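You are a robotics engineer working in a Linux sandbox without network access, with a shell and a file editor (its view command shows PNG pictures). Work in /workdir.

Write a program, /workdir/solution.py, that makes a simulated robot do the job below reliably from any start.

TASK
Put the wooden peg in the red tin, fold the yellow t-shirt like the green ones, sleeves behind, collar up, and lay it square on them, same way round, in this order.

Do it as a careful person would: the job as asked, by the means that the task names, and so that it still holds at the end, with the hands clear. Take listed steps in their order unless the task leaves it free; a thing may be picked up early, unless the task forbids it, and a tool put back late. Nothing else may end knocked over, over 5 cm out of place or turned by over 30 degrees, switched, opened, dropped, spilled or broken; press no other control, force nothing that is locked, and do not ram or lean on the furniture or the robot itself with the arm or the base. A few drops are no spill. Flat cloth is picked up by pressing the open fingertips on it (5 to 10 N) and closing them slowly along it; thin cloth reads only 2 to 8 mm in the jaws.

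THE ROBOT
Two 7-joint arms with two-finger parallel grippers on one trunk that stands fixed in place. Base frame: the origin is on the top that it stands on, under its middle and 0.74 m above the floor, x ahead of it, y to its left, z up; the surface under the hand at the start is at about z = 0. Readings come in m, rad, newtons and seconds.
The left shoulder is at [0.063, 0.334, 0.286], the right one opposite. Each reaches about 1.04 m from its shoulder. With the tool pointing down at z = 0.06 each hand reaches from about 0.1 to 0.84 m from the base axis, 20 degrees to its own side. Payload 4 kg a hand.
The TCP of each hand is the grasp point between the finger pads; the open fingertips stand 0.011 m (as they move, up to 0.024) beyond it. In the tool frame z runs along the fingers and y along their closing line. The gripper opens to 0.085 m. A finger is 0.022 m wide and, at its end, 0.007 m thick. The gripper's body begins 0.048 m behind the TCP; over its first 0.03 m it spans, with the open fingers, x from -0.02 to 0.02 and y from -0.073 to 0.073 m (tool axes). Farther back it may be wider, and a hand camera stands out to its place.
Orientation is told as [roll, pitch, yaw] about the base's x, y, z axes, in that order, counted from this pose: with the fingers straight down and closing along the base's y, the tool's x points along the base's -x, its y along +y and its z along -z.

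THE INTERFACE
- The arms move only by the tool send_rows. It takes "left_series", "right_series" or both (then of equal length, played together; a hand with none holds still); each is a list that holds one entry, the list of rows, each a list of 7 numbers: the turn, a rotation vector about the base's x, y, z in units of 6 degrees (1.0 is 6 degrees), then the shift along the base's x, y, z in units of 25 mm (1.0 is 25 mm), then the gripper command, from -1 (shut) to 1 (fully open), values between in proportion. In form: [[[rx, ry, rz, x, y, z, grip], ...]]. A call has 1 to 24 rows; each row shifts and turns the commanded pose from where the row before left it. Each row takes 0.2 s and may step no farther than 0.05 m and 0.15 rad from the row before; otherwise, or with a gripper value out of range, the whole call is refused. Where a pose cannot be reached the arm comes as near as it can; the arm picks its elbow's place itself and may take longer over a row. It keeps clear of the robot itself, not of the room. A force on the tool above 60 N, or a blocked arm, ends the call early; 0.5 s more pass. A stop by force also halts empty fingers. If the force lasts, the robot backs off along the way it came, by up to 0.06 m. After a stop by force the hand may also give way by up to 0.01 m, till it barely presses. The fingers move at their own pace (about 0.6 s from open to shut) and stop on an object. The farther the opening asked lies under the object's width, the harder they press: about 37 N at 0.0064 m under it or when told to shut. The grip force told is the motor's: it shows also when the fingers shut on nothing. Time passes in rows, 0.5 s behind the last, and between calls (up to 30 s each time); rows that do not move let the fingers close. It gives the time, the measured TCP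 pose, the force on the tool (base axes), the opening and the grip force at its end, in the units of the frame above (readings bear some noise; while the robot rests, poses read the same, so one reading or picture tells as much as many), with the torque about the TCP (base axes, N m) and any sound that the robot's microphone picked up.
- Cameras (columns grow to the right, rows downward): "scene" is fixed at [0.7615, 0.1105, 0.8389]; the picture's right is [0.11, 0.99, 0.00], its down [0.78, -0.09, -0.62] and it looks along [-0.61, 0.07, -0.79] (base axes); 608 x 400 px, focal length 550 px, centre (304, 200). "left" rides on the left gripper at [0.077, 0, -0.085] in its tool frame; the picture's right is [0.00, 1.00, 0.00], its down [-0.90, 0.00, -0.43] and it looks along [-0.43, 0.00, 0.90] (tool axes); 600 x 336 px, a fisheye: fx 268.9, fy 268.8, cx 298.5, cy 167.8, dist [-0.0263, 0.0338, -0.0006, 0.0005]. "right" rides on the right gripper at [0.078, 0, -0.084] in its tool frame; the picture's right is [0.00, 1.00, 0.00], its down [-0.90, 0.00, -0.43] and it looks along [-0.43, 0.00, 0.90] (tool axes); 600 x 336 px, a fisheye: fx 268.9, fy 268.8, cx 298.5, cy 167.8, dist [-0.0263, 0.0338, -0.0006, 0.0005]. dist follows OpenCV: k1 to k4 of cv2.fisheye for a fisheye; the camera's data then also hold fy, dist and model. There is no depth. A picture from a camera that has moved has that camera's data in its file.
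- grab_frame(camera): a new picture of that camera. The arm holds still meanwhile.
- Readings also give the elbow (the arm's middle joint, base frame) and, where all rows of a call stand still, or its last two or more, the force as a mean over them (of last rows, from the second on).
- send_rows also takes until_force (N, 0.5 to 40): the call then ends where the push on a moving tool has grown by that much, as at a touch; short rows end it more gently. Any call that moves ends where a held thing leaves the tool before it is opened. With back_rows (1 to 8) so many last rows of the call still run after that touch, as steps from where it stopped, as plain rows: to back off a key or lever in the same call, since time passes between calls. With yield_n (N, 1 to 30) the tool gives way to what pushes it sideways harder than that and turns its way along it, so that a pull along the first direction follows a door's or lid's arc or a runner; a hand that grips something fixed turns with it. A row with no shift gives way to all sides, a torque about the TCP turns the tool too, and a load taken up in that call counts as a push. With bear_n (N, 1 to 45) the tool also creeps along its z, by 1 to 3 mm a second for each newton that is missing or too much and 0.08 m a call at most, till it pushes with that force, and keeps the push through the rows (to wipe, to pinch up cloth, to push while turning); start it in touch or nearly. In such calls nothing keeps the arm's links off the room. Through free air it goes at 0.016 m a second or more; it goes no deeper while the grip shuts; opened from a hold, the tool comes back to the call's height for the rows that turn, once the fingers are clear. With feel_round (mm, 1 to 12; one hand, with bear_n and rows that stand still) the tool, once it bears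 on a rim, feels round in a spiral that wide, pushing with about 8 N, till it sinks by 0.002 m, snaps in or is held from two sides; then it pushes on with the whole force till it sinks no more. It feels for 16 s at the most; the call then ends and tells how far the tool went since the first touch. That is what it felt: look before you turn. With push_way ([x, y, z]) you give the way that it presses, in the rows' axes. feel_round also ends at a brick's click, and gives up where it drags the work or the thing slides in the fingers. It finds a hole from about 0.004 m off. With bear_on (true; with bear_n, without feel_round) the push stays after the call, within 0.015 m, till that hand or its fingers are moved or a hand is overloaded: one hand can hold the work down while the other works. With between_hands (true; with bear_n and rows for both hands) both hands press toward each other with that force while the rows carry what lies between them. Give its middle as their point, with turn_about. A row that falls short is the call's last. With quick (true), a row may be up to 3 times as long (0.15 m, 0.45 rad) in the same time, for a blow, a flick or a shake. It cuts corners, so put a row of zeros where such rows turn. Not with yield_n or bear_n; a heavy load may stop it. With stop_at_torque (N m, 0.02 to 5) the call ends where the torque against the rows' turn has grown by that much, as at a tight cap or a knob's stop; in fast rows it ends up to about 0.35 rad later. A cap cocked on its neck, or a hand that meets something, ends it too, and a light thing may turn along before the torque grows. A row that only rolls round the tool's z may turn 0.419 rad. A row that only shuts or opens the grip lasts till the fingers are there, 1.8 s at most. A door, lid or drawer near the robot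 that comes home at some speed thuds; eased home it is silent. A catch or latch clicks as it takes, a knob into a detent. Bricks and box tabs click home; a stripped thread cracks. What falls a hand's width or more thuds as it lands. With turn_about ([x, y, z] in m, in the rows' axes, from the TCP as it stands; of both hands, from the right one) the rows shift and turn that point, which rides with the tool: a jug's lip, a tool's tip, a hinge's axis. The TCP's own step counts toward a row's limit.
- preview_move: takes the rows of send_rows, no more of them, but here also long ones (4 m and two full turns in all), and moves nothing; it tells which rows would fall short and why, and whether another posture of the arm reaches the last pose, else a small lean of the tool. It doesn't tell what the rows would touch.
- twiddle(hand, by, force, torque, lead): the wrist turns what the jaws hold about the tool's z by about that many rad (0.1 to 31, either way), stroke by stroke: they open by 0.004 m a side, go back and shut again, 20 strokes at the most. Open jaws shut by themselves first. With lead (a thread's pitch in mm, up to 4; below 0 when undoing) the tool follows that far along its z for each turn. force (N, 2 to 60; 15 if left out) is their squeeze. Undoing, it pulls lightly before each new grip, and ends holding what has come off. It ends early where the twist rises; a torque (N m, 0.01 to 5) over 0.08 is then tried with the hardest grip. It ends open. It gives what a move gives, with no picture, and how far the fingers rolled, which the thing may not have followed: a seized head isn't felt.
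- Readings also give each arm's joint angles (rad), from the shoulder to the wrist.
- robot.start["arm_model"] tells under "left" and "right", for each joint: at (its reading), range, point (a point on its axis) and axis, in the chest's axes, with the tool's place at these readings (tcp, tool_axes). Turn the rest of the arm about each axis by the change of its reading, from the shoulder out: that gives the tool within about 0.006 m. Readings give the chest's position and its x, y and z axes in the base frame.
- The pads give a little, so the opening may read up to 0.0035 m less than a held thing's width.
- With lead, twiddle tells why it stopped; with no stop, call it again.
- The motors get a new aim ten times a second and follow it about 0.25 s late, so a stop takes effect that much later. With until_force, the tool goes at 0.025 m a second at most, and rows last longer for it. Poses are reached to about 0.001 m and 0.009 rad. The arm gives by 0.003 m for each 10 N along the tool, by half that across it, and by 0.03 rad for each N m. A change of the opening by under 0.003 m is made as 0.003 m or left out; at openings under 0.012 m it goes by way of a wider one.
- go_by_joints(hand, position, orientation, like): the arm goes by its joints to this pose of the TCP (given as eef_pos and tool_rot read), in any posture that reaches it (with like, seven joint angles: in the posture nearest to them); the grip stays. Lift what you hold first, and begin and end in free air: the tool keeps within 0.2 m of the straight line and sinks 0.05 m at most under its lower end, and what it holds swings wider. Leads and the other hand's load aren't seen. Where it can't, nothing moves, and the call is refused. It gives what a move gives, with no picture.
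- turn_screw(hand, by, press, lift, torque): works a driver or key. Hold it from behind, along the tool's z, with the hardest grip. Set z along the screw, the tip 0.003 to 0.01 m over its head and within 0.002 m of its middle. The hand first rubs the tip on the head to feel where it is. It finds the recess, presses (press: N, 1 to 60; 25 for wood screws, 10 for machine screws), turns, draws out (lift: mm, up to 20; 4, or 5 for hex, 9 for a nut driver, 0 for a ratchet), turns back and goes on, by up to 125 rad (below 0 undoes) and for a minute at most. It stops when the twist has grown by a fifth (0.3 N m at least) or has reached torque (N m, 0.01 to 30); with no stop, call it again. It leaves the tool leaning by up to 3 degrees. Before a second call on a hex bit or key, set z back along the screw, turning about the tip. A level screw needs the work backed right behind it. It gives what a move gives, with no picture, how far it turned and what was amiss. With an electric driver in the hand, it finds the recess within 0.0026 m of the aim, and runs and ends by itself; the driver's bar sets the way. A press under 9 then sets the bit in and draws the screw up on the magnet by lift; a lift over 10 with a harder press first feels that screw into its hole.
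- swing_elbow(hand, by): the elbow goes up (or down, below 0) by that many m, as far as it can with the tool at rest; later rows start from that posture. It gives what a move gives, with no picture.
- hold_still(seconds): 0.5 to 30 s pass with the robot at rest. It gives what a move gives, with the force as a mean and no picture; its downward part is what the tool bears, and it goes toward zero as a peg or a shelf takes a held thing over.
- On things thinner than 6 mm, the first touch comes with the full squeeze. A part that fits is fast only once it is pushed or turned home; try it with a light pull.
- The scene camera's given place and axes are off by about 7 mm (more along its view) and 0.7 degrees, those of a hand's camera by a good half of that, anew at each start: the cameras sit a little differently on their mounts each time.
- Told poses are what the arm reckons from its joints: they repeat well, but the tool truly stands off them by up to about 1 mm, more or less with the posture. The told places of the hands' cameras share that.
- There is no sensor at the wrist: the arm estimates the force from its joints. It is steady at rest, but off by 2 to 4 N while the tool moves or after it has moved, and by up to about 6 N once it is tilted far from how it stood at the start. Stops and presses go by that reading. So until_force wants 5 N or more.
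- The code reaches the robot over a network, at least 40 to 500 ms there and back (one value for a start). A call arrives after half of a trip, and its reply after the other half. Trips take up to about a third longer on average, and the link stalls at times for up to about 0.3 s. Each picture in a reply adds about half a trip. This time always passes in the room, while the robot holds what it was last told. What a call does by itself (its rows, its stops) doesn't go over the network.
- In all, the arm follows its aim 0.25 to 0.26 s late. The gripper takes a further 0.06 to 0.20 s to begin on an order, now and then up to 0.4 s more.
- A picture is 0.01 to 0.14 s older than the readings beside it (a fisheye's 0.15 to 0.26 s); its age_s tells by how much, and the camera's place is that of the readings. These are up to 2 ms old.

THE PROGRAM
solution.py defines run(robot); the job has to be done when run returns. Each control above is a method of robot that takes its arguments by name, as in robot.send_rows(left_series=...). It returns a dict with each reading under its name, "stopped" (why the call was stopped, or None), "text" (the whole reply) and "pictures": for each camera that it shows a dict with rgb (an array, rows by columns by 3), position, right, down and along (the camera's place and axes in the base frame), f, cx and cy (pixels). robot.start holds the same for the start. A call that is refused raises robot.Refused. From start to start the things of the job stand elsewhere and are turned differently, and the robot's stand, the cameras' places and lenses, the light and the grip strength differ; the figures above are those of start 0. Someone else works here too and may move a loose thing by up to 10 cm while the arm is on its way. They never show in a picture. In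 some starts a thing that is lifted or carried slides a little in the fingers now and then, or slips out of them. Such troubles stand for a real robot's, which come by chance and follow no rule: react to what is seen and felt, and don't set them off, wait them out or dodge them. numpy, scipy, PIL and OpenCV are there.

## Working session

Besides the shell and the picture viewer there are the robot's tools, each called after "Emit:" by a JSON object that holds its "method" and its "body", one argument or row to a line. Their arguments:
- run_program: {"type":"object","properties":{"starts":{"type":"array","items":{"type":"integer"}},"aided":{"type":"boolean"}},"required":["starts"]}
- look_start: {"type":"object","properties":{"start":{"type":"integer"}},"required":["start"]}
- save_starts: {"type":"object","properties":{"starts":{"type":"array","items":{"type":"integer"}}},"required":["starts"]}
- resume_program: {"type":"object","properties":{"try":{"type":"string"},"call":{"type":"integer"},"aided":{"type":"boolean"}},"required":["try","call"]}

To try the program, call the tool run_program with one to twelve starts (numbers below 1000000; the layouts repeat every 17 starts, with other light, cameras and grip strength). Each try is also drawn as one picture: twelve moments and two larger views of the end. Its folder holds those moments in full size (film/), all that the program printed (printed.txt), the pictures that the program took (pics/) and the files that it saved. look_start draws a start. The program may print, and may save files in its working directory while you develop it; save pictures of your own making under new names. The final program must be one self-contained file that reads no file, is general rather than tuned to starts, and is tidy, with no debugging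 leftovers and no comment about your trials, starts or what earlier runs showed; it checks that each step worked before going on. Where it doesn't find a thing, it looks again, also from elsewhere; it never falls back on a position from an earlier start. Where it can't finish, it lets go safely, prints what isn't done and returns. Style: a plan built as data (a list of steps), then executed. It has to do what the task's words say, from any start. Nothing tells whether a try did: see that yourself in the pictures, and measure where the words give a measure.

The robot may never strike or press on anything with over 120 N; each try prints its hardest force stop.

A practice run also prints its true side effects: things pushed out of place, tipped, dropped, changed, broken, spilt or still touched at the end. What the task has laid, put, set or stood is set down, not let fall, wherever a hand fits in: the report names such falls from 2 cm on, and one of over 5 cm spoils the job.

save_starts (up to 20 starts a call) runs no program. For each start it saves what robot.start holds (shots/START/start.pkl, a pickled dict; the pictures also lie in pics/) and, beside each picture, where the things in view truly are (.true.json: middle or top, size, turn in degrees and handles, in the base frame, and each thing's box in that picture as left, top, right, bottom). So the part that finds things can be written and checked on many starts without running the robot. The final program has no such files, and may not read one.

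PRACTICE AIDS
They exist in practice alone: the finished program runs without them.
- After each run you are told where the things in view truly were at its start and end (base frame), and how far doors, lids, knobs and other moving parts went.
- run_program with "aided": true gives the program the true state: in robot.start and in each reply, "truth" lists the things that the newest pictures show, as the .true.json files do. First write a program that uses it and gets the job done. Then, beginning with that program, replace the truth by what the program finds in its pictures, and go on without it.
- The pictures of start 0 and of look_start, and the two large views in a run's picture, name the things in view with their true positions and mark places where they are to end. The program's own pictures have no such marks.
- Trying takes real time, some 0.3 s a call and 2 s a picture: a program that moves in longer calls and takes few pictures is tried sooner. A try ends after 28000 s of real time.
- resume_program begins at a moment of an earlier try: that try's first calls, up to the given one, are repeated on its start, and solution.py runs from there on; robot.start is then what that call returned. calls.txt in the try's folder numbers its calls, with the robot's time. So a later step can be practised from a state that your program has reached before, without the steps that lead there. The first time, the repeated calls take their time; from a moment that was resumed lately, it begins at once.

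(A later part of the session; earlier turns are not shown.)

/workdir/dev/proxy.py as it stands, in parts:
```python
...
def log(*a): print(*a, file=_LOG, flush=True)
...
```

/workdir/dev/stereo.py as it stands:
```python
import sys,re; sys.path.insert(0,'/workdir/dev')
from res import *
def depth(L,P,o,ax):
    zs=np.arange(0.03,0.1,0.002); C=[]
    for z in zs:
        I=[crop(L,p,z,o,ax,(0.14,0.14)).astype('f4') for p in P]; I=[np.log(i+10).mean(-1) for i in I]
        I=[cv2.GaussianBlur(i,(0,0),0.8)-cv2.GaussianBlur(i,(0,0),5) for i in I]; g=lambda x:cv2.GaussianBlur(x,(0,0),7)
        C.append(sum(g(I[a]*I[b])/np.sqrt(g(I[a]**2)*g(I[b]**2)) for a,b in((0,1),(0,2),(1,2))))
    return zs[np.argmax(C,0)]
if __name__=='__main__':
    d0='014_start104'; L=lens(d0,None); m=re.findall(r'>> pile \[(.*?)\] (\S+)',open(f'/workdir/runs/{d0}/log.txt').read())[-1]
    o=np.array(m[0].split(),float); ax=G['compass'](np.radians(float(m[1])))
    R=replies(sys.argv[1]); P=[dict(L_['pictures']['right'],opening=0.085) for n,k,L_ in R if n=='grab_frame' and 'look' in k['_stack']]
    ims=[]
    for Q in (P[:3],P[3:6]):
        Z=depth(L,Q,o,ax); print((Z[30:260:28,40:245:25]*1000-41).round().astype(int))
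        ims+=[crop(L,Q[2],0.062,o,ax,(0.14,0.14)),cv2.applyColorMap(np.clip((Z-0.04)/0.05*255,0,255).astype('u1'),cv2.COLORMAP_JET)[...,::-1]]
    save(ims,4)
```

```bash
cd /workdir; cat src/d_eye.py src/e_find.py
```

```text
# ---------------------------------------------------------------- seeing

def blur(layer, cells):
    return cv2.GaussianBlur(layer.astype(np.float32), (0, 0), cells)


def disc(cells):
    return cv2.getStructuringElement(cv2.MORPH_ELLIPSE, (cells, cells))


def morph(mask, how, cells):
    return cv2.morphologyEx(mask.astype(np.uint8), how, disc(cells)) > 0


class Lens:
    """A hand's fisheye camera, with its true seat on the mount and its colour cast."""

    def __init__(self):
        self.mount = np.zeros(6)    # shift and turn off the told place, in the camera's axes
        self.cast = np.zeros(2)     # redness and yellowness of the bare table

    @staticmethod
    def frame(picture):
        return np.array([picture["right"], picture["down"], picture["along"]])

    def rays(self, picture, points):
        told = (points - picture["position"]) @ self.frame(picture).T
        return (told - self.mount[:3]) @ Rotation.from_rotvec(self.mount[3:]).as_matrix()

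    def pixels(self, picture, points):
        """Columns and rows of the points, and whether the fingers leave them in view."""
        rays = self.rays(picture, points)
        radius = np.hypot(rays[..., 0], rays[..., 1]) + 1e-9
        angle = np.arctan2(radius, rays[..., 2])
        scale = angle * np.polyval([*picture["dist"][::-1], 1.0], angle ** 2) / radius
        across, down = rays[..., 0] * scale, rays[..., 1] * scale
        column, row = picture["cx"] + picture["f"] * across, picture["cy"] + picture["fy"] * down
        off_finger = np.abs(across) - 4.2 * picture["opening"]
        lowest = np.select([off_finger < -0.1, off_finger > 0.17], [0.48, 0.27], 0.09 + 0.8 * picture["opening"])
        clear = (angle < 1.0) & (row > 1) & (down < lowest)
        return column.astype(np.float32), row.astype(np.float32), clear

    def calibrate(self, pictures):
        """Find the cast, and the seat with which the table's grain agrees in all pictures."""
        whole = Chart(self, pictures)
        tints = np.stack([whole.redness, whole.yellowness], -1)[whole.seen & whole.near((0.12, 0), 0.28)]
        self.cast = self.cast + np.median(tints[np.abs(tints).max(1) < 0.3], axis=0)
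        charts = [Chart(self, [p]) for p in pictures]
        bare = np.array([morph(c.bare(), cv2.MORPH_ERODE, 9) for c in charts])
        shared = bare.sum(0) > 1
        if shared.sum() < 3000:
            return
        spots, shown = whole.place(np.argwhere(shared)[::4]), bare[:, shared][:, ::4]

        def misfit(mount, grains):
            self.mount = mount
            values = []
            for picture, grain in zip(pictures, grains):
                ways = self.rays(picture, spots) @ self.frame(picture)
                seen_at = picture["position"] - ways * picture["position"][2] / ways[:, 2:]
                values.append(whole.sample(grain, seen_at))
            mean = (values * shown).sum(0) / shown.sum(0)
            return np.concatenate([(values - mean)[shown] / 0.02, mount / 0.005])

        for cells in (3.0, 1.8, 1.0):
            grains = [(blur(c.light * b, cells) / (blur(b, cells) + 1e-3)
                       - blur(c.light * b, 3 * cells) / (blur(b, 3 * cells) + 1e-3)) * b
                      for c, b in ((c, c.bare()) for c in charts)]
            self.mount = least_squares(misfit, self.mount, args=(grains,), loss="soft_l1", jac=(
                lambda m, g: np.stack([(misfit(m + d, g) - misfit(m - d, g)) / 6e-4
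                                       for d in 3e-4 * np.eye(6)], 1)), max_nfev=15).x
        if np.abs(self.mount).max() > 0.03:
            self.mount = np.zeros(6)


class Chart:
    """A plan view of the level z, put together from pictures, and its colours as masks."""

    CELL = 0.002
    ORIGIN = np.array([-0.25, -0.7])
    SHAPE = (600, 700)

    def __init__(self, lens, pictures, z=0.0):
        self.z = z
        self.points = self.place(np.stack(np.indices(self.SHAPE), -1))
        self.rgb = np.zeros((*self.SHAPE, 3), np.float32)
        finest = np.full(self.SHAPE, np.inf)
        for picture in pictures:
            column, row, clear = lens.pixels(picture, self.points)
            coarseness = np.linalg.norm(self.points - picture["position"], axis=-1)
            better = clear & (coarseness < finest)
            view = cv2.remap(picture["rgb"].astype(np.float32), column, row, cv2.INTER_LINEAR)
            self.rgb[better], finest[better] = view[better], coarseness[better]
        self.seen = np.isfinite(finest)
        red, green, blue = np.moveaxis(np.log(blur(self.rgb, 0.6) + 12), -1, 0)
        self.light = (red + green + blue) / 3
        self.redness = (red - green - lens.cast[0]) * self.seen
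        self.yellowness = (green - blue - lens.cast[1]) * self.seen

    def place(self, cells):
        """Base coordinates of cells given as (row, column)."""
        flat = self.ORIGIN + self.CELL * np.asarray(cells, float)
        return np.concatenate([flat, np.full_like(flat[..., :1], self.z)], -1)

    def sample(self, layer, points):
        cells = np.moveaxis((np.asarray(points)[..., :2] - self.ORIGIN) / self.CELL, -1, 0)
        return map_coordinates(layer.astype(np.float32, copy=False), cells, order=1)

    def near(self, point, radius):
        return np.linalg.norm(self.points[..., :2] - np.asarray(point)[:2], axis=-1) < radius

    def bare(self):
        grey = self.seen & (np.abs(self.redness + self.yellowness) < 0.15) & (self.yellowness - self.redness < 0.15)
        usual = np.median(self.light[grey]) if grey.any() else 0.0
        return morph(morph(grey & (self.light < usual + 0.3), cv2.MORPH_CLOSE, 3), cv2.MORPH_OPEN, 5)

    def glaring(self):
        return self.rgb[..., :2].min(-1) > 205

    def yellow(self):
        pale = self.glaring() & (self.yellowness - self.redness > 0.18)
        return pale | (self.yellowness > 0.38) & (self.redness > -0.03) & (self.redness < 0.48)

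    def green(self):
        return (self.yellowness - self.redness > 0.22) & (self.redness < -0.03) & ~self.glaring()

    def orange(self):
        return (self.redness > 0.42) & (self.yellowness > 0.22)

    def red(self):
        return (self.redness > 0.45) & (self.redness > 2.4 * self.yellowness)

    def wooden(self):
        return ((self.redness + self.yellowness > 0.3) & (self.yellowness > 0.13) & (self.yellowness < 0.5)
                & (self.redness > 0.05) & (self.redness < 0.48))

    def blobs(self, mask, least_area):
        """The mask's patches with their holes filled, largest first."""
        outlines, _ = cv2.findContours(mask.astype(np.uint8), cv2.RETR_EXTERNAL, cv2.CHAIN_APPROX_NONE)
        outlines = [o for o in outlines if cv2.contourArea(o) * self.CELL ** 2 > least_area]
        return [Blob(self, o) for o in sorted(outlines, key=cv2.contourArea, reverse=True)]


class Blob:
    """A patch of a chart, with the smallest rectangle round it."""

    def __init__(self, chart, outline):
        self.chart = chart
        self.mask = cv2.drawContours(np.zeros(chart.SHAPE, np.uint8), [outline], -1, 1, cv2.FILLED) > 0
        self.outline = chart.place(outline[:, 0, ::-1])
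        self.points = chart.points[self.mask]
        self.area = len(self.points) * chart.CELL ** 2
        self.whole = bool(chart.seen[morph(self.mask, cv2.MORPH_DILATE, 5)].all())
        corners = chart.place(cv2.boxPoints(cv2.minAreaRect(outline))[:, ::-1])
        short, long = sorted([corners[1] - corners[0], corners[2] - corners[1]], key=np.linalg.norm)
        self.middle, self.axis = corners.mean(0), unit(long)
        self.length, self.width = np.linalg.norm([long, short], axis=1) + chart.CELL
        self.fullness = self.area / (self.length * self.width)
        self.hull_fullness = cv2.contourArea(cv2.convexHull(outline)) * chart.CELL ** 2 / (self.length * self.width)


# ---------------------------------------------------------------- finding things

PEG_LEVEL = 0.012       # where the outline of a lying peg shows
TIN_HEIGHT = 0.04
PILE_HEIGHT = 0.04


@dataclass
class Frame:
    """A place on the table with a direction: ahead along the axis, aside to the left of it."""
    origin: np.ndarray
    axis: np.ndarray

    def point(self, ahead, aside=0.0, z=0.0):
        return at(self.origin + ahead * self.axis + aside * left_of(self.axis), z)

    def measure(self, points):
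        offset = np.asarray(points) - self.origin
        return offset @ self.axis, offset @ left_of(self.axis)


def fit_line(points, way):
    """The straight line through most of the points, as a frame that points roughly that way."""
    if len(points) < 2:
        raise Trouble("an edge was not made out")
    line = cv2.fitLine(np.float32(points[:, :2] * 1000), cv2.DIST_HUBER, 0, 0.01, 0.001).ravel()
    axis = at(line[:2])
    return Frame(at(line[2:] / 1000), axis * np.sign(axis @ way))


def find_table_edge(chart):
    """The table's front edge: the axis points off the table."""
    bare = chart.bare()
    beyond = chart.seen & ~bare & ~morph(chart.yellow() | chart.green(), cv2.MORPH_DILATE, 7)
    rim = bare & morph(morph(beyond, cv2.MORPH_OPEN, 11), cv2.MORPH_DILATE, 3)
    lines = cv2.HoughLines(rim.astype(np.uint8), 2, np.radians(0.5), 80)
    for reach, angle in [] if lines is None else lines[:, 0]:
        normal = np.array([np.sin(angle), np.cos(angle), 0.0])
        distance = reach * chart.CELL + at(chart.ORIGIN) @ normal
        outward = normal * np.sign(distance)
        if outward[0] > 0.3 and abs(distance) > 0.25:
            points = chart.points[rim]
            line = fit_line(points[np.abs(points @ normal - distance) < 0.012], left_of(outward))
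            return Frame(line.origin, -left_of(line.axis))
    return None


def find_tin(chart):
    for blob in chart.blobs(morph(chart.red(), cv2.MORPH_CLOSE, 5), 0.006):
        if blob.whole and blob.hull_fullness > 0.8 and blob.width > 0.06 and blob.length < 0.22:
            return blob
    return None


def find_peg(chart):
    """The slim wooden thing that lies on the table, on the pile or in the tin."""
    cloth = morph(morph(chart.yellow(), cv2.MORPH_OPEN, 11), cv2.MORPH_DILATE, 7)
    ground = chart.bare() | chart.red() | chart.green()
    wood = morph(morph(chart.wooden() & ~cloth, cv2.MORPH_CLOSE, 5), cv2.MORPH_OPEN, 3)
    pegs = []
    for blob in chart.blobs(wood, 5e-4):
        if blob.whole and 0.07 < blob.length < 0.14 and blob.width < 0.035 and blob.fullness > 0.55:
            ring = morph(blob.mask, cv2.MORPH_DILATE, 15) & ~morph(blob.mask, cv2.MORPH_DILATE, 7)
            pegs.append((ground[ring].mean(), blob))
    share, peg = max(pegs, key=lambda p: p[0], default=(0, None))
    return peg if share > 0.5 else None


def middle_of(chart, mask):
    """The middle of the mask's largest patch, if there is one as large as a coin."""
    blobs = chart.blobs(morph(mask, cv2.MORPH_OPEN, 3), 2.5e-4)
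    return blobs[0].points.mean(0) if blobs else None


@dataclass
class Pile:
    blob: Blob
    frame: Frame        # at its middle; the axis points from the collar to the fold
    length: float
    width: float

    @property
    def middle(self):
        return at(self.frame.origin, PILE_HEIGHT)


def find_pile(chart):
    """The green oblong with a printed pot on it; the pot lies far from the collar."""
    cloth = chart.green() | morph(chart.orange() & ~chart.red(), cv2.MORPH_DILATE, 7)
    for blob in chart.blobs(morph(cloth, cv2.MORPH_OPEN, 7), 0.03):
        pot = middle_of(chart, chart.orange() & blob.mask)
        if pot is None or not blob.whole or blob.fullness < 0.7 or blob.length > 0.36:
            continue
        down = compass(near_angle(bearing(blob.axis), bearing(pot - blob.middle), np.pi / 2))
        return Pile(blob, *square_up(blob, Frame(blob.middle, down)))
    return None


def square_up(blob, frame):
    """Middle, direction, length and width of a folded shirt, by its two sides and its fold."""
    ahead, aside = frame.measure(blob.outline)
    waist = np.abs(ahead - (ahead.max() + ahead.min()) / 2) < 0.33 * np.ptp(ahead)
    sides = [fit_line(blob.outline[waist & (sign * aside > 0)], frame.axis) for sign in (1, -1)]
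    frame = Frame((sides[0].origin + sides[1].origin) / 2, unit(sides[0].axis + sides[1].axis))
    width = frame.measure(sides[0].origin)[1] - frame.measure(sides[1].origin)[1]
    ahead, aside = frame.measure(blob.outline)
    top, foot = ahead.min(), np.median(ahead[(np.abs(aside) < 0.35 * width) & (ahead > 0)])
    return Frame(frame.point((top + foot) / 2), frame.axis), foot - top, width


@dataclass
class Shirt:
    blob: Blob
    collar: Frame       # between the collar's two points; the axis points toward the hem
    hem: dict           # by side, +1 for left of the axis: frames at the hem's corners, axis along the hem


def find_collar(chart, blob):
    """The collar lies beyond the printed plant: two points with a hollow between them."""
    inner = morph(blob.mask, cv2.MORPH_ERODE, 7)
    pot, leaves = middle_of(chart, chart.orange() & inner), chart.points[chart.green() & inner]
    if pot is None or len(leaves) < 50:
        return None
    frame = Frame(leaves.mean(0), unit(pot - leaves.mean(0)))
    for _ in range(3):
        ahead, aside = frame.measure(blob.outline)
        top = [np.flatnonzero((ahead < 0.05) & (np.abs(aside - sign * 0.055) < 0.035)) for sign in (1, -1)]
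        if not all(len(t) for t in top):
            return None
        left, right = (blob.outline[t[ahead[t] < ahead[t].min() + 0.002]].mean(0) for t in top)
        frame = Frame(at((left + right) / 2), unit(left_of(right - left)))
    ahead, aside = frame.measure(blob.outline)
    hollow = ahead[np.abs(aside) < 0.015].min()
    return frame if 0.004 < hollow < 0.04 and 0.08 < np.linalg.norm(left - right) < 0.16 else None


def find_hem(blob, collar):
    """The two sharpest corners of the end that lies away from the collar."""
    outline, count = blob.outline, len(blob.outline)
    before, after = np.roll(outline, 25, 0) - outline, np.roll(outline, -25, 0) - outline
    angle = np.arctan2(np.cross(after, before)[:, 2], (after * before).sum(1))
    angle = (angle * np.sign(np.cross(outline, np.roll(outline, -1, 0))[:, 2].sum())) % (2 * np.pi)
    distance = np.linalg.norm(outline - collar.origin, axis=1)
    angle[distance < 0.64 * distance.max()] = np.inf
    first = np.argmin(angle)
    second = np.argmin(np.where(np.linalg.norm(outline - outline[first], axis=1) > 0.13, angle, np.inf))
    if angle[second] > np.radians(125):
        return None
    corners = []
    for tip, other in ((first, second), (second, first)):
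        sense = 1 if (other - tip) % count < count / 2 else -1
        hem, seam = (fit_line(edge, edge[-1] - edge[0]) for edge in
                     (outline[(tip + way * np.arange(5, 42)) % count] for way in (sense, -sense)))
        if abs(hem.axis @ seam.axis) > 0.8:
            return None
        crossing = seam.measure(hem.origin)[1] / (hem.axis @ left_of(seam.axis))
        corners.append(Frame(hem.point(-crossing), hem.axis))
    return dict(zip((-1, 1), sorted(corners, key=lambda c: collar.measure(c.origin)[1])))


def find_cloth(chart):
    blobs = chart.blobs(morph(chart.yellow(), cv2.MORPH_OPEN, 3), 0.02)
    return blobs[0] if blobs and blobs[0].whole else None


def find_shirt(blob):
    collar = find_collar(blob.chart, blob)
    hem = collar and find_hem(blob, collar)
    return Shirt(blob, collar, hem) if hem else None


@dataclass
class Layout:
    blob: Blob
    frame: Frame        # at the collar; the axis runs along the wider side's edge
    length: float
    edge: dict          # by side: how far the edge below the sleeves lies from the axis
    reach: dict         # by side: how far the cloth reaches from it, sleeves and all


def measure_layout(shirt):
    """The measures of a shirt that lies stretched out."""
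    outline = shirt.blob.outline
    ahead, aside = shirt.collar.measure(outline)
    waist = (ahead > 0.26) & (ahead < 0.44)
    centre = aside[waist].mean() if waist.any() else 0.0
    lines = {s: fit_line(outline[waist & (s * (aside - centre) > 0.01)], shirt.collar.axis) for s in (1, -1)}
    frame = Frame(shirt.collar.origin, lines[max(lines, key=lambda s: (s * aside[ahead < 0.26]).max())].axis)
    ahead, aside = frame.measure(outline)
    length = np.median(ahead[(np.abs(aside) < 0.07) & (ahead > 0.2)])
    return Layout(shirt.blob, frame, length, {s: s * frame.measure(lines[s].origin)[1] for s in lines},
                  {s: (s * aside).max() for s in lines})
```

```bash
cd /workdir; cat dev/x4.py dev/build.sh dev/proxy.py dev/res.py dev/tr.py dev/why.py; python3 dev/stereo.py 018_start104
```

```text
def _run(robot):
    import re; d = '/workdir/runs/014_start104/'
    S = _pk.load(open(d + 'replies.pkl', 'rb'))[2]
    robot.start = {**S, **robot.hold_still(seconds=0.5)}
    job = Job(robot); arms = job.arms; job.lens.mount, job.lens.cast = _pk.load(open(d + 'lens.pkl', 'rb'))
    m = re.findall(r'>> pile \[(.*?)\] (\S+)', open(d + 'log.txt').read())[-1]
    F = Frame(np.array(m[0].split(), float), compass(np.radians(float(m[1]))))
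    def note(tag):
        y = [t for t in robot.grab_frame(camera='right')['truth'] if 'yellow' in t['name']]
        if y: LOG('N', tag, y[0]['top_z'], y[0]['centre'], [c[2] for c in y[0]['own_corners']], y[0]['corners'])
    def stereo():
        for a, b in ((0, -0.05), (0, 0.05), (-0.05, 0)): job.look(*F.point(a, b)[:2], 0.33)
    def stereo():
        for a, b in ((0, -0.04), (0, 0.05), (-0.06, 0)): job.look(*F.point(a, b)[:2], 0.3)
    way = left_of(F.axis)
    def poses(ahead, aside, z):
        return {h: replace(arms.unwound(h, Pose(F.point(ahead, sign * aside, z), bearing(-way), -sign * 0.25))) for h, sign in (('left', 1), ('right', -1))}
    P = poses(-0.03, 0.06, 0.14); P['right'] = replace(P['right'], heading=bearing(-way))
    for h in (EYE, 'left'): arms.travel(h, apart(P)[h])
    arms.opening = dict.fromkeys(HANDS, 0.06)
    for ahead in (-0.04, -0.01, 0.03):
        arms.move({h: [p] for h, p in poses(ahead, 0.06, 0.095).items()}, may_roll=True, exact=False)
        arms.glide({h: [p] for h, p in poses(ahead, 0.06, 0.042).items()}, 0.1, may_roll=True, until_force=8)
        LOG('pressed', arms.pose(EYE).numbers(), arms.pose('left').numbers()); arms.back_off(HANDS, 0.02); note(ahead)
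    let_go(job); stereo(); note('mid')
    for ahead, aside, h in ((-0.05, 0, 0.036), (0.07, 0, 0.036)):
        p = arms.unwound(EYE, Pose(F.point(ahead, aside, 0.1), bearing(-F.axis)))
        arms.travel(EYE, p); arms.glide({EYE: [replace(p, tip=at(p.tip, h))]}, 0.1, may_roll=True, until_force=8)
        arms.back_off([EYE], 0.04); note((ahead, aside))
    stereo(); note('end')
cd /workdir; cat src/*.py dev/proxy.py $1 > solution.py; python3 -c "import ast;ast.parse(open('solution.py').read())"


# ================= development wrapper (not part of the final program)
import pickle as _pk, time as _tm, traceback as _tb
_LOG = open('log.txt', 'w'); _T0 = _tm.time(); TAG = ['']
def log(*a): print(*a, file=_LOG, flush=True)
def LOG(*a): log('   >>', *a)
np.set_printoptions(precision=4, suppress=True)
class _Proxy:
    def __init__(s, r):
        s._r = r; s.start = r.start; s.Refused = r.Refused; s._n = 0; s._f = open('replies.pkl', 'wb')
        _pk.dump(('start', {}, r.start), s._f); s._f.flush()
    def __getattr__(s, name):
        def call(**k):
            s._n += 1
            import sys
            st = []; f = sys._getframe(1)
            while f and len(st) < 7: st.append(f.f_code.co_name); f = f.f_back
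            st = [x for x in st if x not in ('send', 'glide', 'move', '<listcomp>', '<genexpr>', 'run', '_run', '<module>')][:3]
            try: L = getattr(s._r, name)(**k)
            except s.Refused as e:
                log(s._n, name, st, 'REFUSED', e); _pk.dump((name, k, str(e)), s._f); s._f.flush(); raise
            _pk.dump((name, dict(k, _stack=st), L), s._f); s._f.flush()
            if name == 'send_rows':
                log(s._n, '<'.join(st), f"t={L['t']} real={_tm.time()-_T0:.0f}", 'STOP ' + str(L['stopped']) if L['stopped'] else '',
                    *[f"| {h[0]} {np.round(L[h+'_eef_pos'],3).tolist()} w={L[h+'_width']} g={L[h+'_grasp_force']} Fz={L[h+'_ft_force'][2]} j={np.round(L[h+'_joint angles'],1).tolist()}" for h in HANDS if h + '_series' in k],
                    *[kk + ':' + str(v)[:200] for kk, v in L.items() if 'short' in kk or 'note' in kk or 'sound' in kk])
            elif name == 'go_by_joints':
                h = k['hand']; log(s._n, 'GBJ', '<'.join(st), f"t={L['t']} real={_tm.time()-_T0:.0f}", 'STOP ' + str(L['stopped']) if L['stopped'] else '', h[0], np.round(L[h+'_eef_pos'],3).tolist(), 'like', np.round(k['like'],1).tolist(), 'got', np.round(L[h+'_joint angles'],1).tolist(), 'w', L[h+'_width'])
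            elif name == 'swing_elbow': h = k['hand']; log(s._n, 'ELBOW', h, f"t={L['t']}", L['stopped'], np.round(L[h+'_eef_pos'],3).tolist(), np.round(L[h+'_joint angles'],1).tolist(), L[h+'_width'])
            elif name == 'preview_move': log(s._n, name, '<'.join(st), L['text'][:260].replace('\n', ' '))
            else: log(s._n, name, k, '<'.join(st))
            return L
        return call
_run = run
def run(robot):
    import os; log('cwd', os.getcwd())
    if 'variant' in globals(): variant(robot)
    try: _run(_Proxy(robot))
    except Exception: log(_tb.format_exc()); print(_tb.format_exc()[-600:])


def half_widths(frame, blob, stations):
    ahead, aside = frame.measure(blob.outline)
    return str(np.nan_to_num(np.round([[1000 * np.mean(side * aside[(np.abs(ahead - s) < 0.012) & (side * aside > 0.03)]) for side in (-1, 1)] for s in stations])).astype(int).tolist()).replace(' ', '')
import sys; sys.path.insert(0,'/workdir/dev')
from load import *
import re
G=src()
def lens(d,P):
    import os
    f=f'/workdir/runs/{d}/lens.pkl'; L=G['Lens']()
    if os.path.exists(f): L.mount,L.cast=pickle.load(open(f,'rb'))
    else: L.calibrate(P[:5]); pickle.dump((L.mount,L.cast),open(f,'wb'))
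    return L
def crop(L,p,z,o,ax,size=(0.17,0.17),px=0.001):
    a,b=np.meshgrid(np.arange(-size[0],size[0],px),np.arange(-size[1],size[1],px),indexing='ij')
    pts=G['at'](o,z)+a[...,None]*ax+b[...,None]*G['left_of'](ax)
    c,r,ok=L.pixels(p,pts); return cv2.remap(p['rgb'],c,r,cv2.INTER_CUBIC)
def one(d):
    P=pics(d); L=lens(d,P); log=open(f'/workdir/runs/{d}/log.txt').read()
    m=re.findall(r'>> pile \[(.*?)\] (\S+)',log)
    if not m or 'result' not in log: return None
    o=np.array(m[-1][0].split(),float); ax=G['compass'](np.radians(float(m[-1][1])))
    im=crop(L,[p for p in P if p["stack"][1]=="look" and p["n"]<=int(re.findall(r"(\d+) grab.*\n   >> result",log)[0])][-1],0.06,o,ax).copy()
    cv2.rectangle(im,(170-107,170-120),(170+107,170+124),(255,0,255),1)
    v=re.search(r'variant \d+ (.*)',log); v=' '.join(re.findall(r': ([-\d.]+)',v.group(1))) if v else ''
    return im,d[9:]+': '+v,re.findall(r'>> result (.*)',log)[-1]
if __name__=='__main__':
    from multiprocessing import Pool
    ds=sorted(x.split('/')[-1] for a in sys.argv[1:] for x in glob.glob(f'/workdir/runs/{a}*'))
    R=[r for r in Pool(4).map(one,ds) if r]
    for r in R: print(r[1],r[2].replace(', ',','))
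    save([r[0] for r in R],min(len(R),4 if len(R)!=9 else 3),[r[1] for r in R])
import sys; sys.path.insert(0,'/workdir/dev')
from load import *
def tr(d):
    P=pics(d); Y=[t for t in P[-1]['truth'] or [] if 'yellow' in t['name']]
    Gs=[t for p in P for t in p['truth'] or [] if 'folded' in t['name'] and t['centre'][2]>0.02]
    if not Y or not Gs or Y[0]['centre'][2]<0.04: return ''
    y,g=Y[0],Gs[-1]; a=np.radians(g['yaw']); u=np.array([np.cos(a),np.sin(a)]); v=np.array([u[1],-u[0]])
    f=lambda p:(np.round([(np.array(p[:2])-g['centre'][:2])@v,(np.array(p[:2])-g['centre'][:2])@u],3)*1000).astype(int).tolist()
    C=sorted(map(f,y['corners']),key=lambda c:(c[0]>0,c[1]))
    return f"{d[4:]} corners {C} top {y['top_z']} mid {f(y['centre'])} neck {f(y['neck'])} hem {[f(c) for c in y['own_corners'][:2]]} slv {[f(c) for c in y['own_corners'][2:]]} open {y['lies_open']}".replace(', ',',')
if __name__=='__main__':
    for d in sorted(x.split('/')[-1] for a in sys.argv[1:] for x in glob.glob(f'/workdir/runs/{a}*')):
        t=tr(d)
        if t: print(t)
import sys; sys.path.insert(0,'/workdir/dev')
from load import *
n=int(sys.argv[2])
for s in sys.argv[3:]:
    d=f'{sys.argv[1]}_start{s}'; print('==',s)
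    L=[l for l in open(f'/workdir/runs/{d}/log.txt') if 'grab_frame' not in l]
    for l in L[-n:]: print(l.rstrip().replace(', ',',')[:300])
    R=[r for r in replies(d) if isinstance(r[2],dict)]
    print([l for l in R[-1][2]['text'].split('\n') if 'row' in l or 'stop' in l])
[[ 29  23  15   5   5   5   9  11  19]
 [ 19  23  23  21  25  23  21  23 -11]
 [ 19  23  27  31  37  35  35  -1 -11]
 [ 19  21  21  29  33  33  33   5 -11]
 [ 21  21  23  25  25  27  25  23  29]
 [ 21  23  23  23  21  23  27  25  27]
 [ 23  23  25  27  25  31  47  21  21]
 [ 21  23  23  23  23  29  23  23  21]
 [ 19  29  29  23  21  21  23  25  21]]
[[ 25  25  15   5   5   5   9   9  19]
 [ 19  23  23  21  25  21  21  21 -11]
 [ 21  23  25  27  33  31  31  -3 -11]
 [ 19  21  21  27  31  31  29   1 -11]
 [ 21  21  23  23  25  27  27  25  31]
 [ 23  25  25  23  21  21  25  23  23]
 [ 25  23  23  27  25  29  19  19  19]
 [ 23  25  21  23  21  27  19  21  21]
 [ 21  29  29  23  21  21  21  21  19]]
```

```bash
cd /workdir; cat dev/stereo.py; ls -t view | head -3; ls runs/018_start104 runs/018_start104/film; cat runs/018_start104/log.txt | cut -c1-220 | head -40
```

```text
import sys,re; sys.path.insert(0,'/workdir/dev')
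from res import *
def depth(L,P,o,ax):
    zs=np.arange(0.03,0.1,0.002); C=[]
    for z in zs:
        I=[crop(L,p,z,o,ax,(0.14,0.14)).astype('f4') for p in P]; I=[np.log(i+10).mean(-1) for i in I]
        I=[cv2.GaussianBlur(i,(0,0),0.8)-cv2.GaussianBlur(i,(0,0),5) for i in I]; g=lambda x:cv2.GaussianBlur(x,(0,0),7)
        C.append(sum(g(I[a]*I[b])/np.sqrt(g(I[a]**2)*g(I[b]**2)) for a,b in((0,1),(0,2),(1,2))))
    return zs[np.argmax(C,0)]
if __name__=='__main__':
    d0='014_start104'; L=lens(d0,None); m=re.findall(r'>> pile \[(.*?)\] (\S+)',open(f'/workdir/runs/{d0}/log.txt').read())[-1]
    o=np.array(m[0].split(),float); ax=G['compass'](np.radians(float(m[1])))
    R=replies(sys.argv[1]); P=[dict(L_['pictures']['right'],opening=0.085) for n,k,L_ in R if n=='grab_frame' and 'look' in k['_stack']]
    ims=[]
    for Q in (P[:3],P[3:6]):
        Z=depth(L,Q,o,ax); print((Z[30:260:28,40:245:25]*1000-41).round().astype(int))
        ims+=[crop(L,Q[2],0.062,o,ax,(0.14,0.14)),cv2.applyColorMap(np.clip((Z-0.04)/0.05*255,0,255).astype('u1'),cv2.COLORMAP_JET)[...,::-1]]
    save(ims,4)
s.png
a.png
c.png
runs/018_start104:
calls.txt
film
film.png
log.txt
pics
printed.txt
replies.pkl
solution.py

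runs/018_start104/film:
00_295s.png
01_316s.png
02_316s.png
03_333s.png
04_333s.png
05_360s.png
06_360s.png
07_379s.png
08_379s.png
09_400s.png
10_400s.png
11_401s.png
cwd /workdir/runs/018_start104
1 hold_still {'seconds': 0.5} _run_code<_run_module_as_main
2 GBJ swing<travel<_run_code t=306.4 real=15  r [0.366, 0.042, 0.324] like [0.9, 0.2, 0.0, 1.6, 0.0, 1.3, -3.0] got [1.4, 0.3, 0.6, 1.6, -0.2, 1.1, -3.1] w 0.0853
3 GBJ swing<travel<_run_code t=308.7 real=18  r [0.366, 0.042, 0.163] like [0.9, 0.4, 0.0, 1.9, 0.0, 0.8, -3.0] got [1.1, 0.4, 0.3, 1.9, -0.2, 0.6, -3.0] w 0.0853
4 GBJ swing<travel<_run_code t=315.9 real=25  l [0.562, 0.244, 0.324] like [0.1, 0.6, 0.0, 1.0, 0.0, 1.6, 2.3] got [-0.0, 0.6, -0.1, 1.0, -0.1, 1.7, 2.2] w 0.0299
5 GBJ swing<travel<_run_code t=318.1 real=29  l [0.562, 0.245, 0.163] like [0.1, 0.7, 0.0, 1.3, 0.0, 1.1, 2.3] got [-0.0, 0.7, -0.2, 1.3, -0.1, 1.3, 2.3] w 0.0299
6 _run_code t=319.8 real=31  | l [0.554, 0.251, 0.118] w=0.06 g=0.1 Fz=-1.3 j=[-0.1, 0.8, -0.2, 1.4, -0.1, 1.1, 2.3] | r [0.463, 0.157, 0.118] w=0.0603 g=0.1 Fz=-1.3 j=[1.2, 0.8, 0.5, 1.4, -0.5, 0.8, -2.9]
7 _run_code<_run_module_as_main t=323.2 real=62 STOP stopped in row 3 (left hand): the force on the tool changed by as much as was asked; the commanded pose now lies on the row's line, as far along as the tool got | l [0
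   >> pressed [ 0.4667  0.161   0.0476 -2.3401  0.253   0.0019] [ 0.5511  0.2471  0.0468 -2.3404 -0.25   -0.0087]
8 back_off t=324.3 real=74  | l [0.559, 0.257, 0.118] w=0.06 g=0.1 Fz=-2.7 j=[-0.0, 0.8, -0.1, 1.4, -0.1, 1.2, 2.3] | r [0.457, 0.15, 0.119] w=0.0603 g=0.0 Fz=-0.8 j=[1.2, 0.8, 0.5, 1.4, -0.5, 0.8, -2.9]
9 grab_frame {'camera': 'right'} note<_run_code<_run_module_as_main
   >> N -0.04 0.078 [0.543, 0.17, 0.054] [0.046, 0.047, 0.066, 0.046] [[0.689, 0.169, 0.053], [0.529, 0.316, 0.048], [0.392, 0.167, 0.059], [0.558, 0.028, 0.059]]
10 _run_code t=326.3 real=78  | l [0.576, 0.231, 0.119] w=0.06 g=0.1 Fz=-1.4 j=[-0.0, 0.8, -0.1, 1.3, -0.1, 1.2, 2.3] | r [0.484, 0.136, 0.118] w=0.0603 g=0.1 Fz=-0.4 j=[1.1, 0.8, 0.5, 1.4, -0.5, 0.8, -2.8]
11 _run_code<_run_module_as_main t=329.4 real=101 STOP stopped in row 3 (left hand): the force on the tool changed by as much as was asked; the commanded pose now lies on the row's line, as far along as the tool got | l 
   >> pressed [ 0.489   0.1407  0.0477 -2.3388  0.248  -0.001 ] [ 0.5729  0.2261  0.0492 -2.3393 -0.246   0.0068]
12 back_off t=331.2 real=119  | l [0.582, 0.235, 0.12] w=0.06 g=0.0 Fz=-2.2 j=[-0.0, 0.8, -0.2, 1.3, -0.1, 1.2, 2.3] | r [0.479, 0.13, 0.119] w=0.0603 g=0.0 Fz=-2.5 j=[1.1, 0.8, 0.5, 1.4, -0.5, 0.8, -2.8]
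13 grab_frame {'camera': 'right'} note<_run_code<_run_module_as_main
   >> N -0.01 0.101 [0.543, 0.17, 0.057] [0.046, 0.046, 0.066, 0.046] [[0.688, 0.169, 0.054], [0.536, 0.318, 0.062], [0.394, 0.162, 0.062], [0.558, 0.028, 0.059]]
14 _run_code t=333.4 real=134  | l [0.605, 0.203, 0.119] w=0.06 g=0.0 Fz=-2.0 j=[0.0, 0.9, -0.2, 1.2, -0.1, 1.3, 2.2] | r [0.513, 0.109, 0.118] w=0.0603 g=0.1 Fz=-0.4 j=[1.0, 0.8, 0.5, 1.4, -0.5, 0.8, -2.8]
15 _run_code<_run_module_as_main t=336.3 real=152  | l [0.605, 0.203, 0.069] w=0.0609 g=1.6 Fz=5.8 j=[0.0, 0.9, -0.2, 1.2, -0.1, 1.2, 2.2] | r [0.514, 0.108, 0.07] w=0.0609 g=1.7 Fz=4.8 j=[1.0, 0.9, 0.4, 1.4, -0.5, 0.7, 
   >> pressed [ 0.5181  0.1123  0.0467 -2.3406  0.251  -0.0039] [ 0.6008  0.1983  0.046  -2.3401 -0.249  -0.0019]
16 back_off t=338.1 real=166  | l [0.61, 0.208, 0.113] w=0.06 g=0.0 Fz=-0.9 j=[0.0, 0.9, -0.1, 1.1, -0.1, 1.3, 2.2] | r [0.507, 0.102, 0.114] w=0.0603 g=0.0 Fz=-1.1 j=[1.0, 0.8, 0.5, 1.4, -0.5, 0.8, -2.7]
17 grab_frame {'camera': 'right'} note<_run_code<_run_module_as_main
   >> N 0.03 0.076 [0.544, 0.17, 0.054] [0.046, 0.047, 0.066, 0.046] [[0.689, 0.168, 0.051], [0.53, 0.317, 0.046], [0.393, 0.162, 0.053], [0.559, 0.026, 0.056]]
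18 jaws<let_go<_run_code t=339.8 real=169  | l [0.61, 0.208, 0.113] w=0.0299 g=0.2 Fz=-0.8 j=[0.0, 0.9, -0.1, 1.1, -0.1, 1.3, 2.2] | r [0.507, 0.102, 0.115] w=0.0304 g=0.0 Fz=-2.5 j=[1.0, 0.8, 0.5, 1.4, -0.5, 0.8, -2.7]
19 back_off<let_go t=342.0 real=172  | l [0.615, 0.213, 0.282] w=0.0299 g=0.0 Fz=-2.7 j=[0.0, 0.8, -0.2, 0.8, -0.1, 1.7, 2.2] | r [0.419, 0.012, 0.284] w=0.0304 g=0.1 Fz=-0.9 j=[1.2, 0.3, 0.6, 1.6, -0.3, 1.0, -2.9]
20 GBJ swing<travel<park t=349.1 real=182  l [0.408, 0.63, 0.64] like [-0.7, 0.1, 0.0, 0.8, 0.0, 1.9, 0.0] got [-0.6, 0.1, 0.1, 0.8, -0.0, 1.6, 0.0] w 0.0299
21 jaws<let_go<_run_code t=350.4 real=183  | r [0.42, 0.011, 0.283] w=0.0853 g=0.1 Fz=-1.0 j=[1.2, 0.3, 0.6, 1.6, -0.3, 1.0, -2.9]
22 GBJ swing<travel<look t=359.7 real=194  r [0.469, 0.104, 0.324] like [0.8, 0.6, 0.0, 1.1, 0.0, 1.5, 0.0] got [0.8, 0.6, 0.1, 1.1, -0.0, 1.3, 0.0] w 0.0853
23 GBJ swing<travel<look t=361.6 real=197  r [0.468, 0.103, 0.202] like [0.8, 0.6, 0.0, 1.3, 0.0, 1.2, 0.0] got [0.7, 0.6, -0.2, 1.3, 0.1, 1.0, -0.1] w 0.0853
24 grab_frame {'camera': 'right'} picture<look<stereo
25 GBJ swing<travel<look t=363.9 real=202  r [0.531, 0.168, 0.202] like [0.8, 0.8, 0.0, 0.9, 0.0, 1.4, -0.0] got [0.7, 0.9, -0.2, 0.9, 0.2, 1.2, -0.1] w 0.0853
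26 grab_frame {'camera': 'right'} picture<look<stereo
27 GBJ swing<travel<look t=365.8 real=206  r [0.457, 0.171, 0.203] like [0.9, 0.7, 0.0, 1.2, 0.0, 1.3, -0.0] got [0.8, 0.7, -0.2, 1.2, 0.1, 1.1, -0.1] w 0.0853
28 grab_frame {'camera': 'right'} picture<look<stereo
29 grab_frame {'camera': 'right'} note<_run_code<_run_module_as_main
   >> N mid 0.076 [0.544, 0.17, 0.054] [0.046, 0.047, 0.066, 0.046] [[0.689, 0.168, 0.051], [0.53, 0.317, 0.046], [0.393, 0.162, 0.053], [0.559, 0.026, 0.056]]
30 travel t=367.7 real=211  | r [0.457, 0.171, 0.323] w=0.0853 g=0.1 Fz=-2.1 j=[0.8, 0.7, -0.2, 0.8, 0.1, 1.4, -0.0]
31 GBJ swing<travel<_run_code t=372.9 real=217  r [0.475, 0.18, 0.324] like [0.9, 0.9, 0.0, 0.5, 0.0, 1.8, 1.5] got [0.9, 0.9, -0.2, 0.5, 0.1, 1.7, 1.4] w 0.0853
32 GBJ swing<travel<_run_code t=374.5 real=219  r [0.5, 0.211, 0.144] like [0.9, 1.1, 0.0, 0.5, 0.0, 1.5, 1.5] got [0.9, 1.1, -0.0, 0.5, 0.0, 1.5, 1.5] w 0.0853
```

View /workdir/view/s.png

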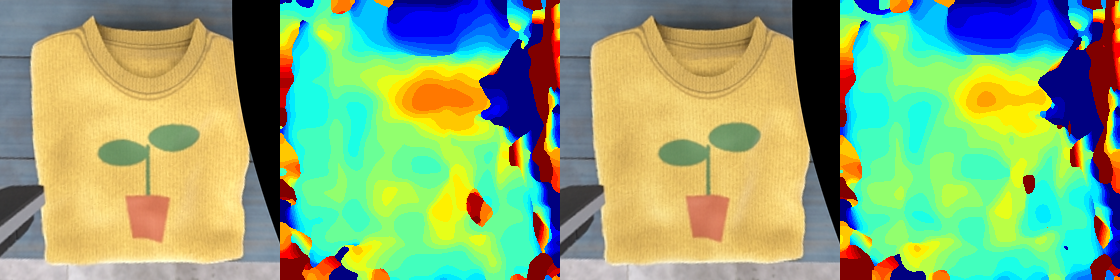

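```bash
cd /workdir; cat dev/load.py | head -50; python3 - <<'E'
import sys; sys.path.insert(0,'/workdir/dev')
from load import *
import re,json
seen={}
for d in sorted(glob.glob('/workdir/runs/01[034]_*'))+sorted(glob.glob('/workdir/runs/00[89]_*')):
    s=int(d.split('start')[1]); 
    if s%17 in seen: continue
    m=re.findall(r'>> pile \[(.*?)\] (\S+)',open(d+'/log.txt').read())
    if not m: continue
    o=np.array(m[-1][0].split(),float); a=np.radians(float(m[-1][1])); ax=np.array([np.cos(a),np.sin(a),0])
    seen[s%17]=1
    p=o-0.05*ax
    print(s%17,o[:2].round(3),round(float(m[-1][1])), 'dist R',round(np.hypot(p[0]-0.063,p[1]+0.334),3),'dist L',round(np.hypot(p[0]-0.063,p[1]-0.334),3))
E
```

```text
import pickle,glob,numpy as np,cv2,sys,time
from PIL import Image
def replies(d):
    out=[]
    with open(f'/workdir/runs/{d}/replies.pkl','rb') as f:
        while True:
            try: out.append(pickle.load(f))
            except Exception: return out
def pics(d,cam='right'):
    out=[]
    for i,(n,k,L) in enumerate(replies(d)):
        if isinstance(L,dict) and cam+'_width' in L: w=L[cam+'_width']
        if n=='grab_frame' and k['camera']==cam:
            p=dict(L['pictures'][cam]); p['opening']=w if cam!='scene' else 0; p['truth']=L.get('truth'); p['n']=i; p['stack']=k.get('_stack'); out.append(p)
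    return out
def src():
    g={'__name__':'__main__'}
    exec(''.join(open(f).read() for f in sorted(glob.glob('/workdir/src/*.py'))),g); return g
def save(ims,cols,labels=None,scale=1.0):
    ims=[np.ascontiguousarray(np.clip(i,0,255).astype('u1')) for i in ims]
    ims=[cv2.resize(i,None,fx=scale,fy=scale,interpolation=cv2.INTER_AREA if scale<1 else cv2.INTER_CUBIC) for i in ims]
    for i,l in zip(ims,labels or []): cv2.putText(i,str(l),(3,12),0,0.45,(255,255,255),1)
    while len(ims)%cols: ims.append(ims[0]*0)
    Image.fromarray(np.vstack([np.hstack(ims[i:i+cols]) for i in range(0,len(ims),cols)])).save('/workdir/view/s.png')
def truth(d):
    T={}
    for n,k,L in replies(d):
        if isinstance(L,dict):
            for t in L.get('truth') or []:
                T.setdefault(t['name']+('2' if 'folded' in t['name'] and t['centre'][2]<0.02 else ''),t)
    return T
def mark(im,c,p,col=(255,0,255),r=2):
    q=(np.asarray(p)[:2]-c.ORIGIN)/c.CELL; cv2.circle(im,(int(round(q[1])),int(round(q[0]))),r,col,-1)
def seg(im,c,p,q,col=(255,0,255)):
    a,b=[(np.asarray(x)[:2]-c.ORIGIN)/c.CELL for x in(p,q)]; cv2.line(im,(int(round(a[1])),int(round(a[0]))),(int(round(b[1])),int(round(b[0]))),col,1)
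8 [0.548 0.189] -44 dist R 0.715 dist L 0.462
9 [0.553 0.201] -42 dist R 0.727 dist L 0.464
10 [0.574 0.141] -44 dist R 0.697 dist L 0.501
11 [0.535 0.176] -46 dist R 0.699 dist L 0.454
12 [0.533 0.175] -45 dist R 0.696 dist L 0.452
13 [0.517 0.153] -44 dist R 0.669 dist L 0.443
14 [0.529 0.108] -44 dist R 0.642 dist L 0.471
15 [0.565 0.139] -40 dist R 0.685 dist L 0.492
16 [0.546 0.112] -42 dist R 0.655 dist L 0.484
3 [0.493 0.149] -44 dist R 0.65 dist L 0.422
4 [0.522 0.171] -45 dist R 0.686 dist L 0.442
6 [0.349 0.321] 0 dist R 0.697 dist L 0.237
0 [0.515 0.166] -42 dist R 0.675 dist L 0.436
1 [0.568 0.207] -46 dist R 0.745 dist L 0.479
7 [0.568 0.146] -43 dist R 0.695 dist L 0.493
2 [0.537 0.176] -44 dist R 0.7 dist L 0.455
5 [0.524 0.165] -43 dist R 0.682 dist L 0.446
```

```bash
cd /workdir; for d in 016_start104 017_start104; do echo $d; sed -n '/^def _run(robot)/,$p' runs/$d/solution.py | tail -12; grep -E ">>|STOP" runs/$d/log.txt | cut -c1-260; done
```

```text
016_start104
    F = Frame(np.array(m[0].split(), float), compass(np.radians(float(m[1]))))
    def note(tag):
        y = [t for t in robot.grab_frame(camera='right')['truth'] if 'yellow' in t['name']]
        if y: LOG('N', tag, y[0]['top_z'], y[0]['centre'], [c[2] for c in y[0]['own_corners']], y[0]['corners'])
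    def stereo():
        for a, b in ((0, -0.05), (0, 0.05), (-0.05, 0)): job.look(*F.point(a, b)[:2], 0.33)
    note('start'); stereo()
    for ahead, aside in ((-0.05, 0), (0.02, 0), (0.08, 0), (-0.04, 0.04), (-0.04, -0.04)):
        p = arms.unwound(EYE, Pose(F.point(ahead, aside, 0.1), bearing(-F.axis)))
        arms.travel(EYE, p); arms.glide({EYE: [p.shifted(-0.06 * UP)]}, 0.1, until_force=8)
        LOG('pressed', arms.pose(EYE).tip); note('down'); arms.move({EYE: [p.shifted(0.04 * UP)]}); note((ahead, aside))
    stereo(); note('end')
   >> N start 0.085 [0.544, 0.169, 0.057] [0.048, 0.056, 0.072, 0.046] [[0.688, 0.168, 0.054], [0.53, 0.314, 0.05], [0.393, 0.167, 0.065], [0.558, 0.028, 0.059]]
   >> pressed [0.5018 0.2122 0.0403]
   >> N down 0.077 [0.544, 0.17, 0.054] [0.048, 0.048, 0.058, 0.045] [[0.688, 0.168, 0.054], [0.539, 0.318, 0.043], [0.397, 0.164, 0.063], [0.558, 0.029, 0.06]]
   >> N (-0.05, 0) 0.077 [0.544, 0.17, 0.055] [0.047, 0.047, 0.066, 0.046] [[0.688, 0.168, 0.053], [0.538, 0.318, 0.042], [0.394, 0.168, 0.067], [0.558, 0.028, 0.059]]
   >> pressed [0.5512 0.1627 0.0398]
   >> N down 0.075 [0.544, 0.17, 0.054] [0.047, 0.048, 0.067, 0.046] [[0.688, 0.168, 0.054], [0.54, 0.316, 0.043], [0.395, 0.168, 0.068], [0.558, 0.029, 0.061]]
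   >> N (0.02, 0) 0.077 [0.544, 0.17, 0.055] [0.047, 0.047, 0.066, 0.046] [[0.688, 0.168, 0.053], [0.539, 0.316, 0.042], [0.394, 0.168, 0.067], [0.558, 0.028, 0.059]]
   >> pressed [0.5949 0.1204 0.04  ]
   >> N down 0.077 [0.544, 0.169, 0.054] [0.047, 0.048, 0.066, 0.046] [[0.688, 0.168, 0.054], [0.539, 0.316, 0.042], [0.394, 0.168, 0.068], [0.559, 0.028, 0.058]]
   >> N (0.08, 0) 0.077 [0.544, 0.169, 0.054] [0.047, 0.047, 0.066, 0.046] [[0.689, 0.168, 0.052], [0.53, 0.316, 0.048], [0.394, 0.168, 0.067], [0.559, 0.027, 0.057]]
   >> pressed [0.5355 0.2325 0.0469]
   >> N down 0.073 [0.544, 0.17, 0.054] [0.047, 0.047, 0.055, 0.045] [[0.689, 0.168, 0.052], [0.529, 0.318, 0.048], [0.394, 0.168, 0.067], [0.559, 0.027, 0.057]]
017_start104
        y = [t for t in robot.grab_frame(camera='right')['truth'] if 'yellow' in t['name']]
        if y: LOG('N', tag, y[0]['top_z'], y[0]['centre'], [c[2] for c in y[0]['own_corners']], y[0]['corners'])
    def stereo():
        for a, b in ((0, -0.05), (0, 0.05), (-0.05, 0)): job.look(*F.point(a, b)[:2], 0.33)
    def stereo():
        for a, b in ((0, -0.06), (0, 0.04), (-0.08, 0)): job.look(*F.point(a, b)[:2], 0.27)
    note('start'); stereo()
    for ahead, aside, h in ((-0.05, 0, 0.036), (0.02, 0, 0.036)):
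        p = arms.unwound(EYE, Pose(F.point(ahead, aside, 0.1), bearing(-F.axis)))
        arms.travel(EYE, p); arms.glide({EYE: [replace(p, tip=at(p.tip, h))]}, 0.1, may_roll=True, until_force=8)
        LOG('pressed', arms.pose(EYE).tip); note('down'); arms.back_off([EYE], 0.04); note((ahead, aside))
    stereo(); note('end')
   >> N start 0.085 [0.544, 0.169, 0.057] [0.048, 0.056, 0.072, 0.046] [[0.688, 0.168, 0.054], [0.53, 0.314, 0.05], [0.393, 0.167, 0.065], [0.558, 0.028, 0.059]]
   >> pressed [0.5023 0.2125 0.0392]
   >> N down 0.076 [0.544, 0.17, 0.054] [0.046, 0.049, 0.058, 0.045] [[0.688, 0.168, 0.054], [0.538, 0.319, 0.044], [0.398, 0.165, 0.063], [0.558, 0.029, 0.06]]
   >> N (-0.05, 0) 0.076 [0.544, 0.17, 0.055] [0.046, 0.048, 0.065, 0.046] [[0.688, 0.168, 0.053], [0.529, 0.318, 0.048], [0.395, 0.169, 0.068], [0.558, 0.028, 0.059]]
   >> pressed [0.5516 0.1631 0.0378]
   >> N down 0.075 [0.544, 0.17, 0.053] [0.046, 0.048, 0.066, 0.046] [[0.688, 0.168, 0.054], [0.539, 0.318, 0.043], [0.395, 0.169, 0.069], [0.558, 0.029, 0.061]]
   >> N (0.02, 0) 0.075 [0.544, 0.17, 0.054] [0.046, 0.048, 0.065, 0.046] [[0.688, 0.168, 0.053], [0.538, 0.318, 0.042], [0.395, 0.169, 0.068], [0.559, 0.028, 0.059]]
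   >> N end 0.075 [0.544, 0.17, 0.054] [0.046, 0.048, 0.065, 0.046] [[0.688, 0.168, 0.053], [0.538, 0.318, 0.042], [0.395, 0.169, 0.068], [0.559, 0.028, 0.059]]
```

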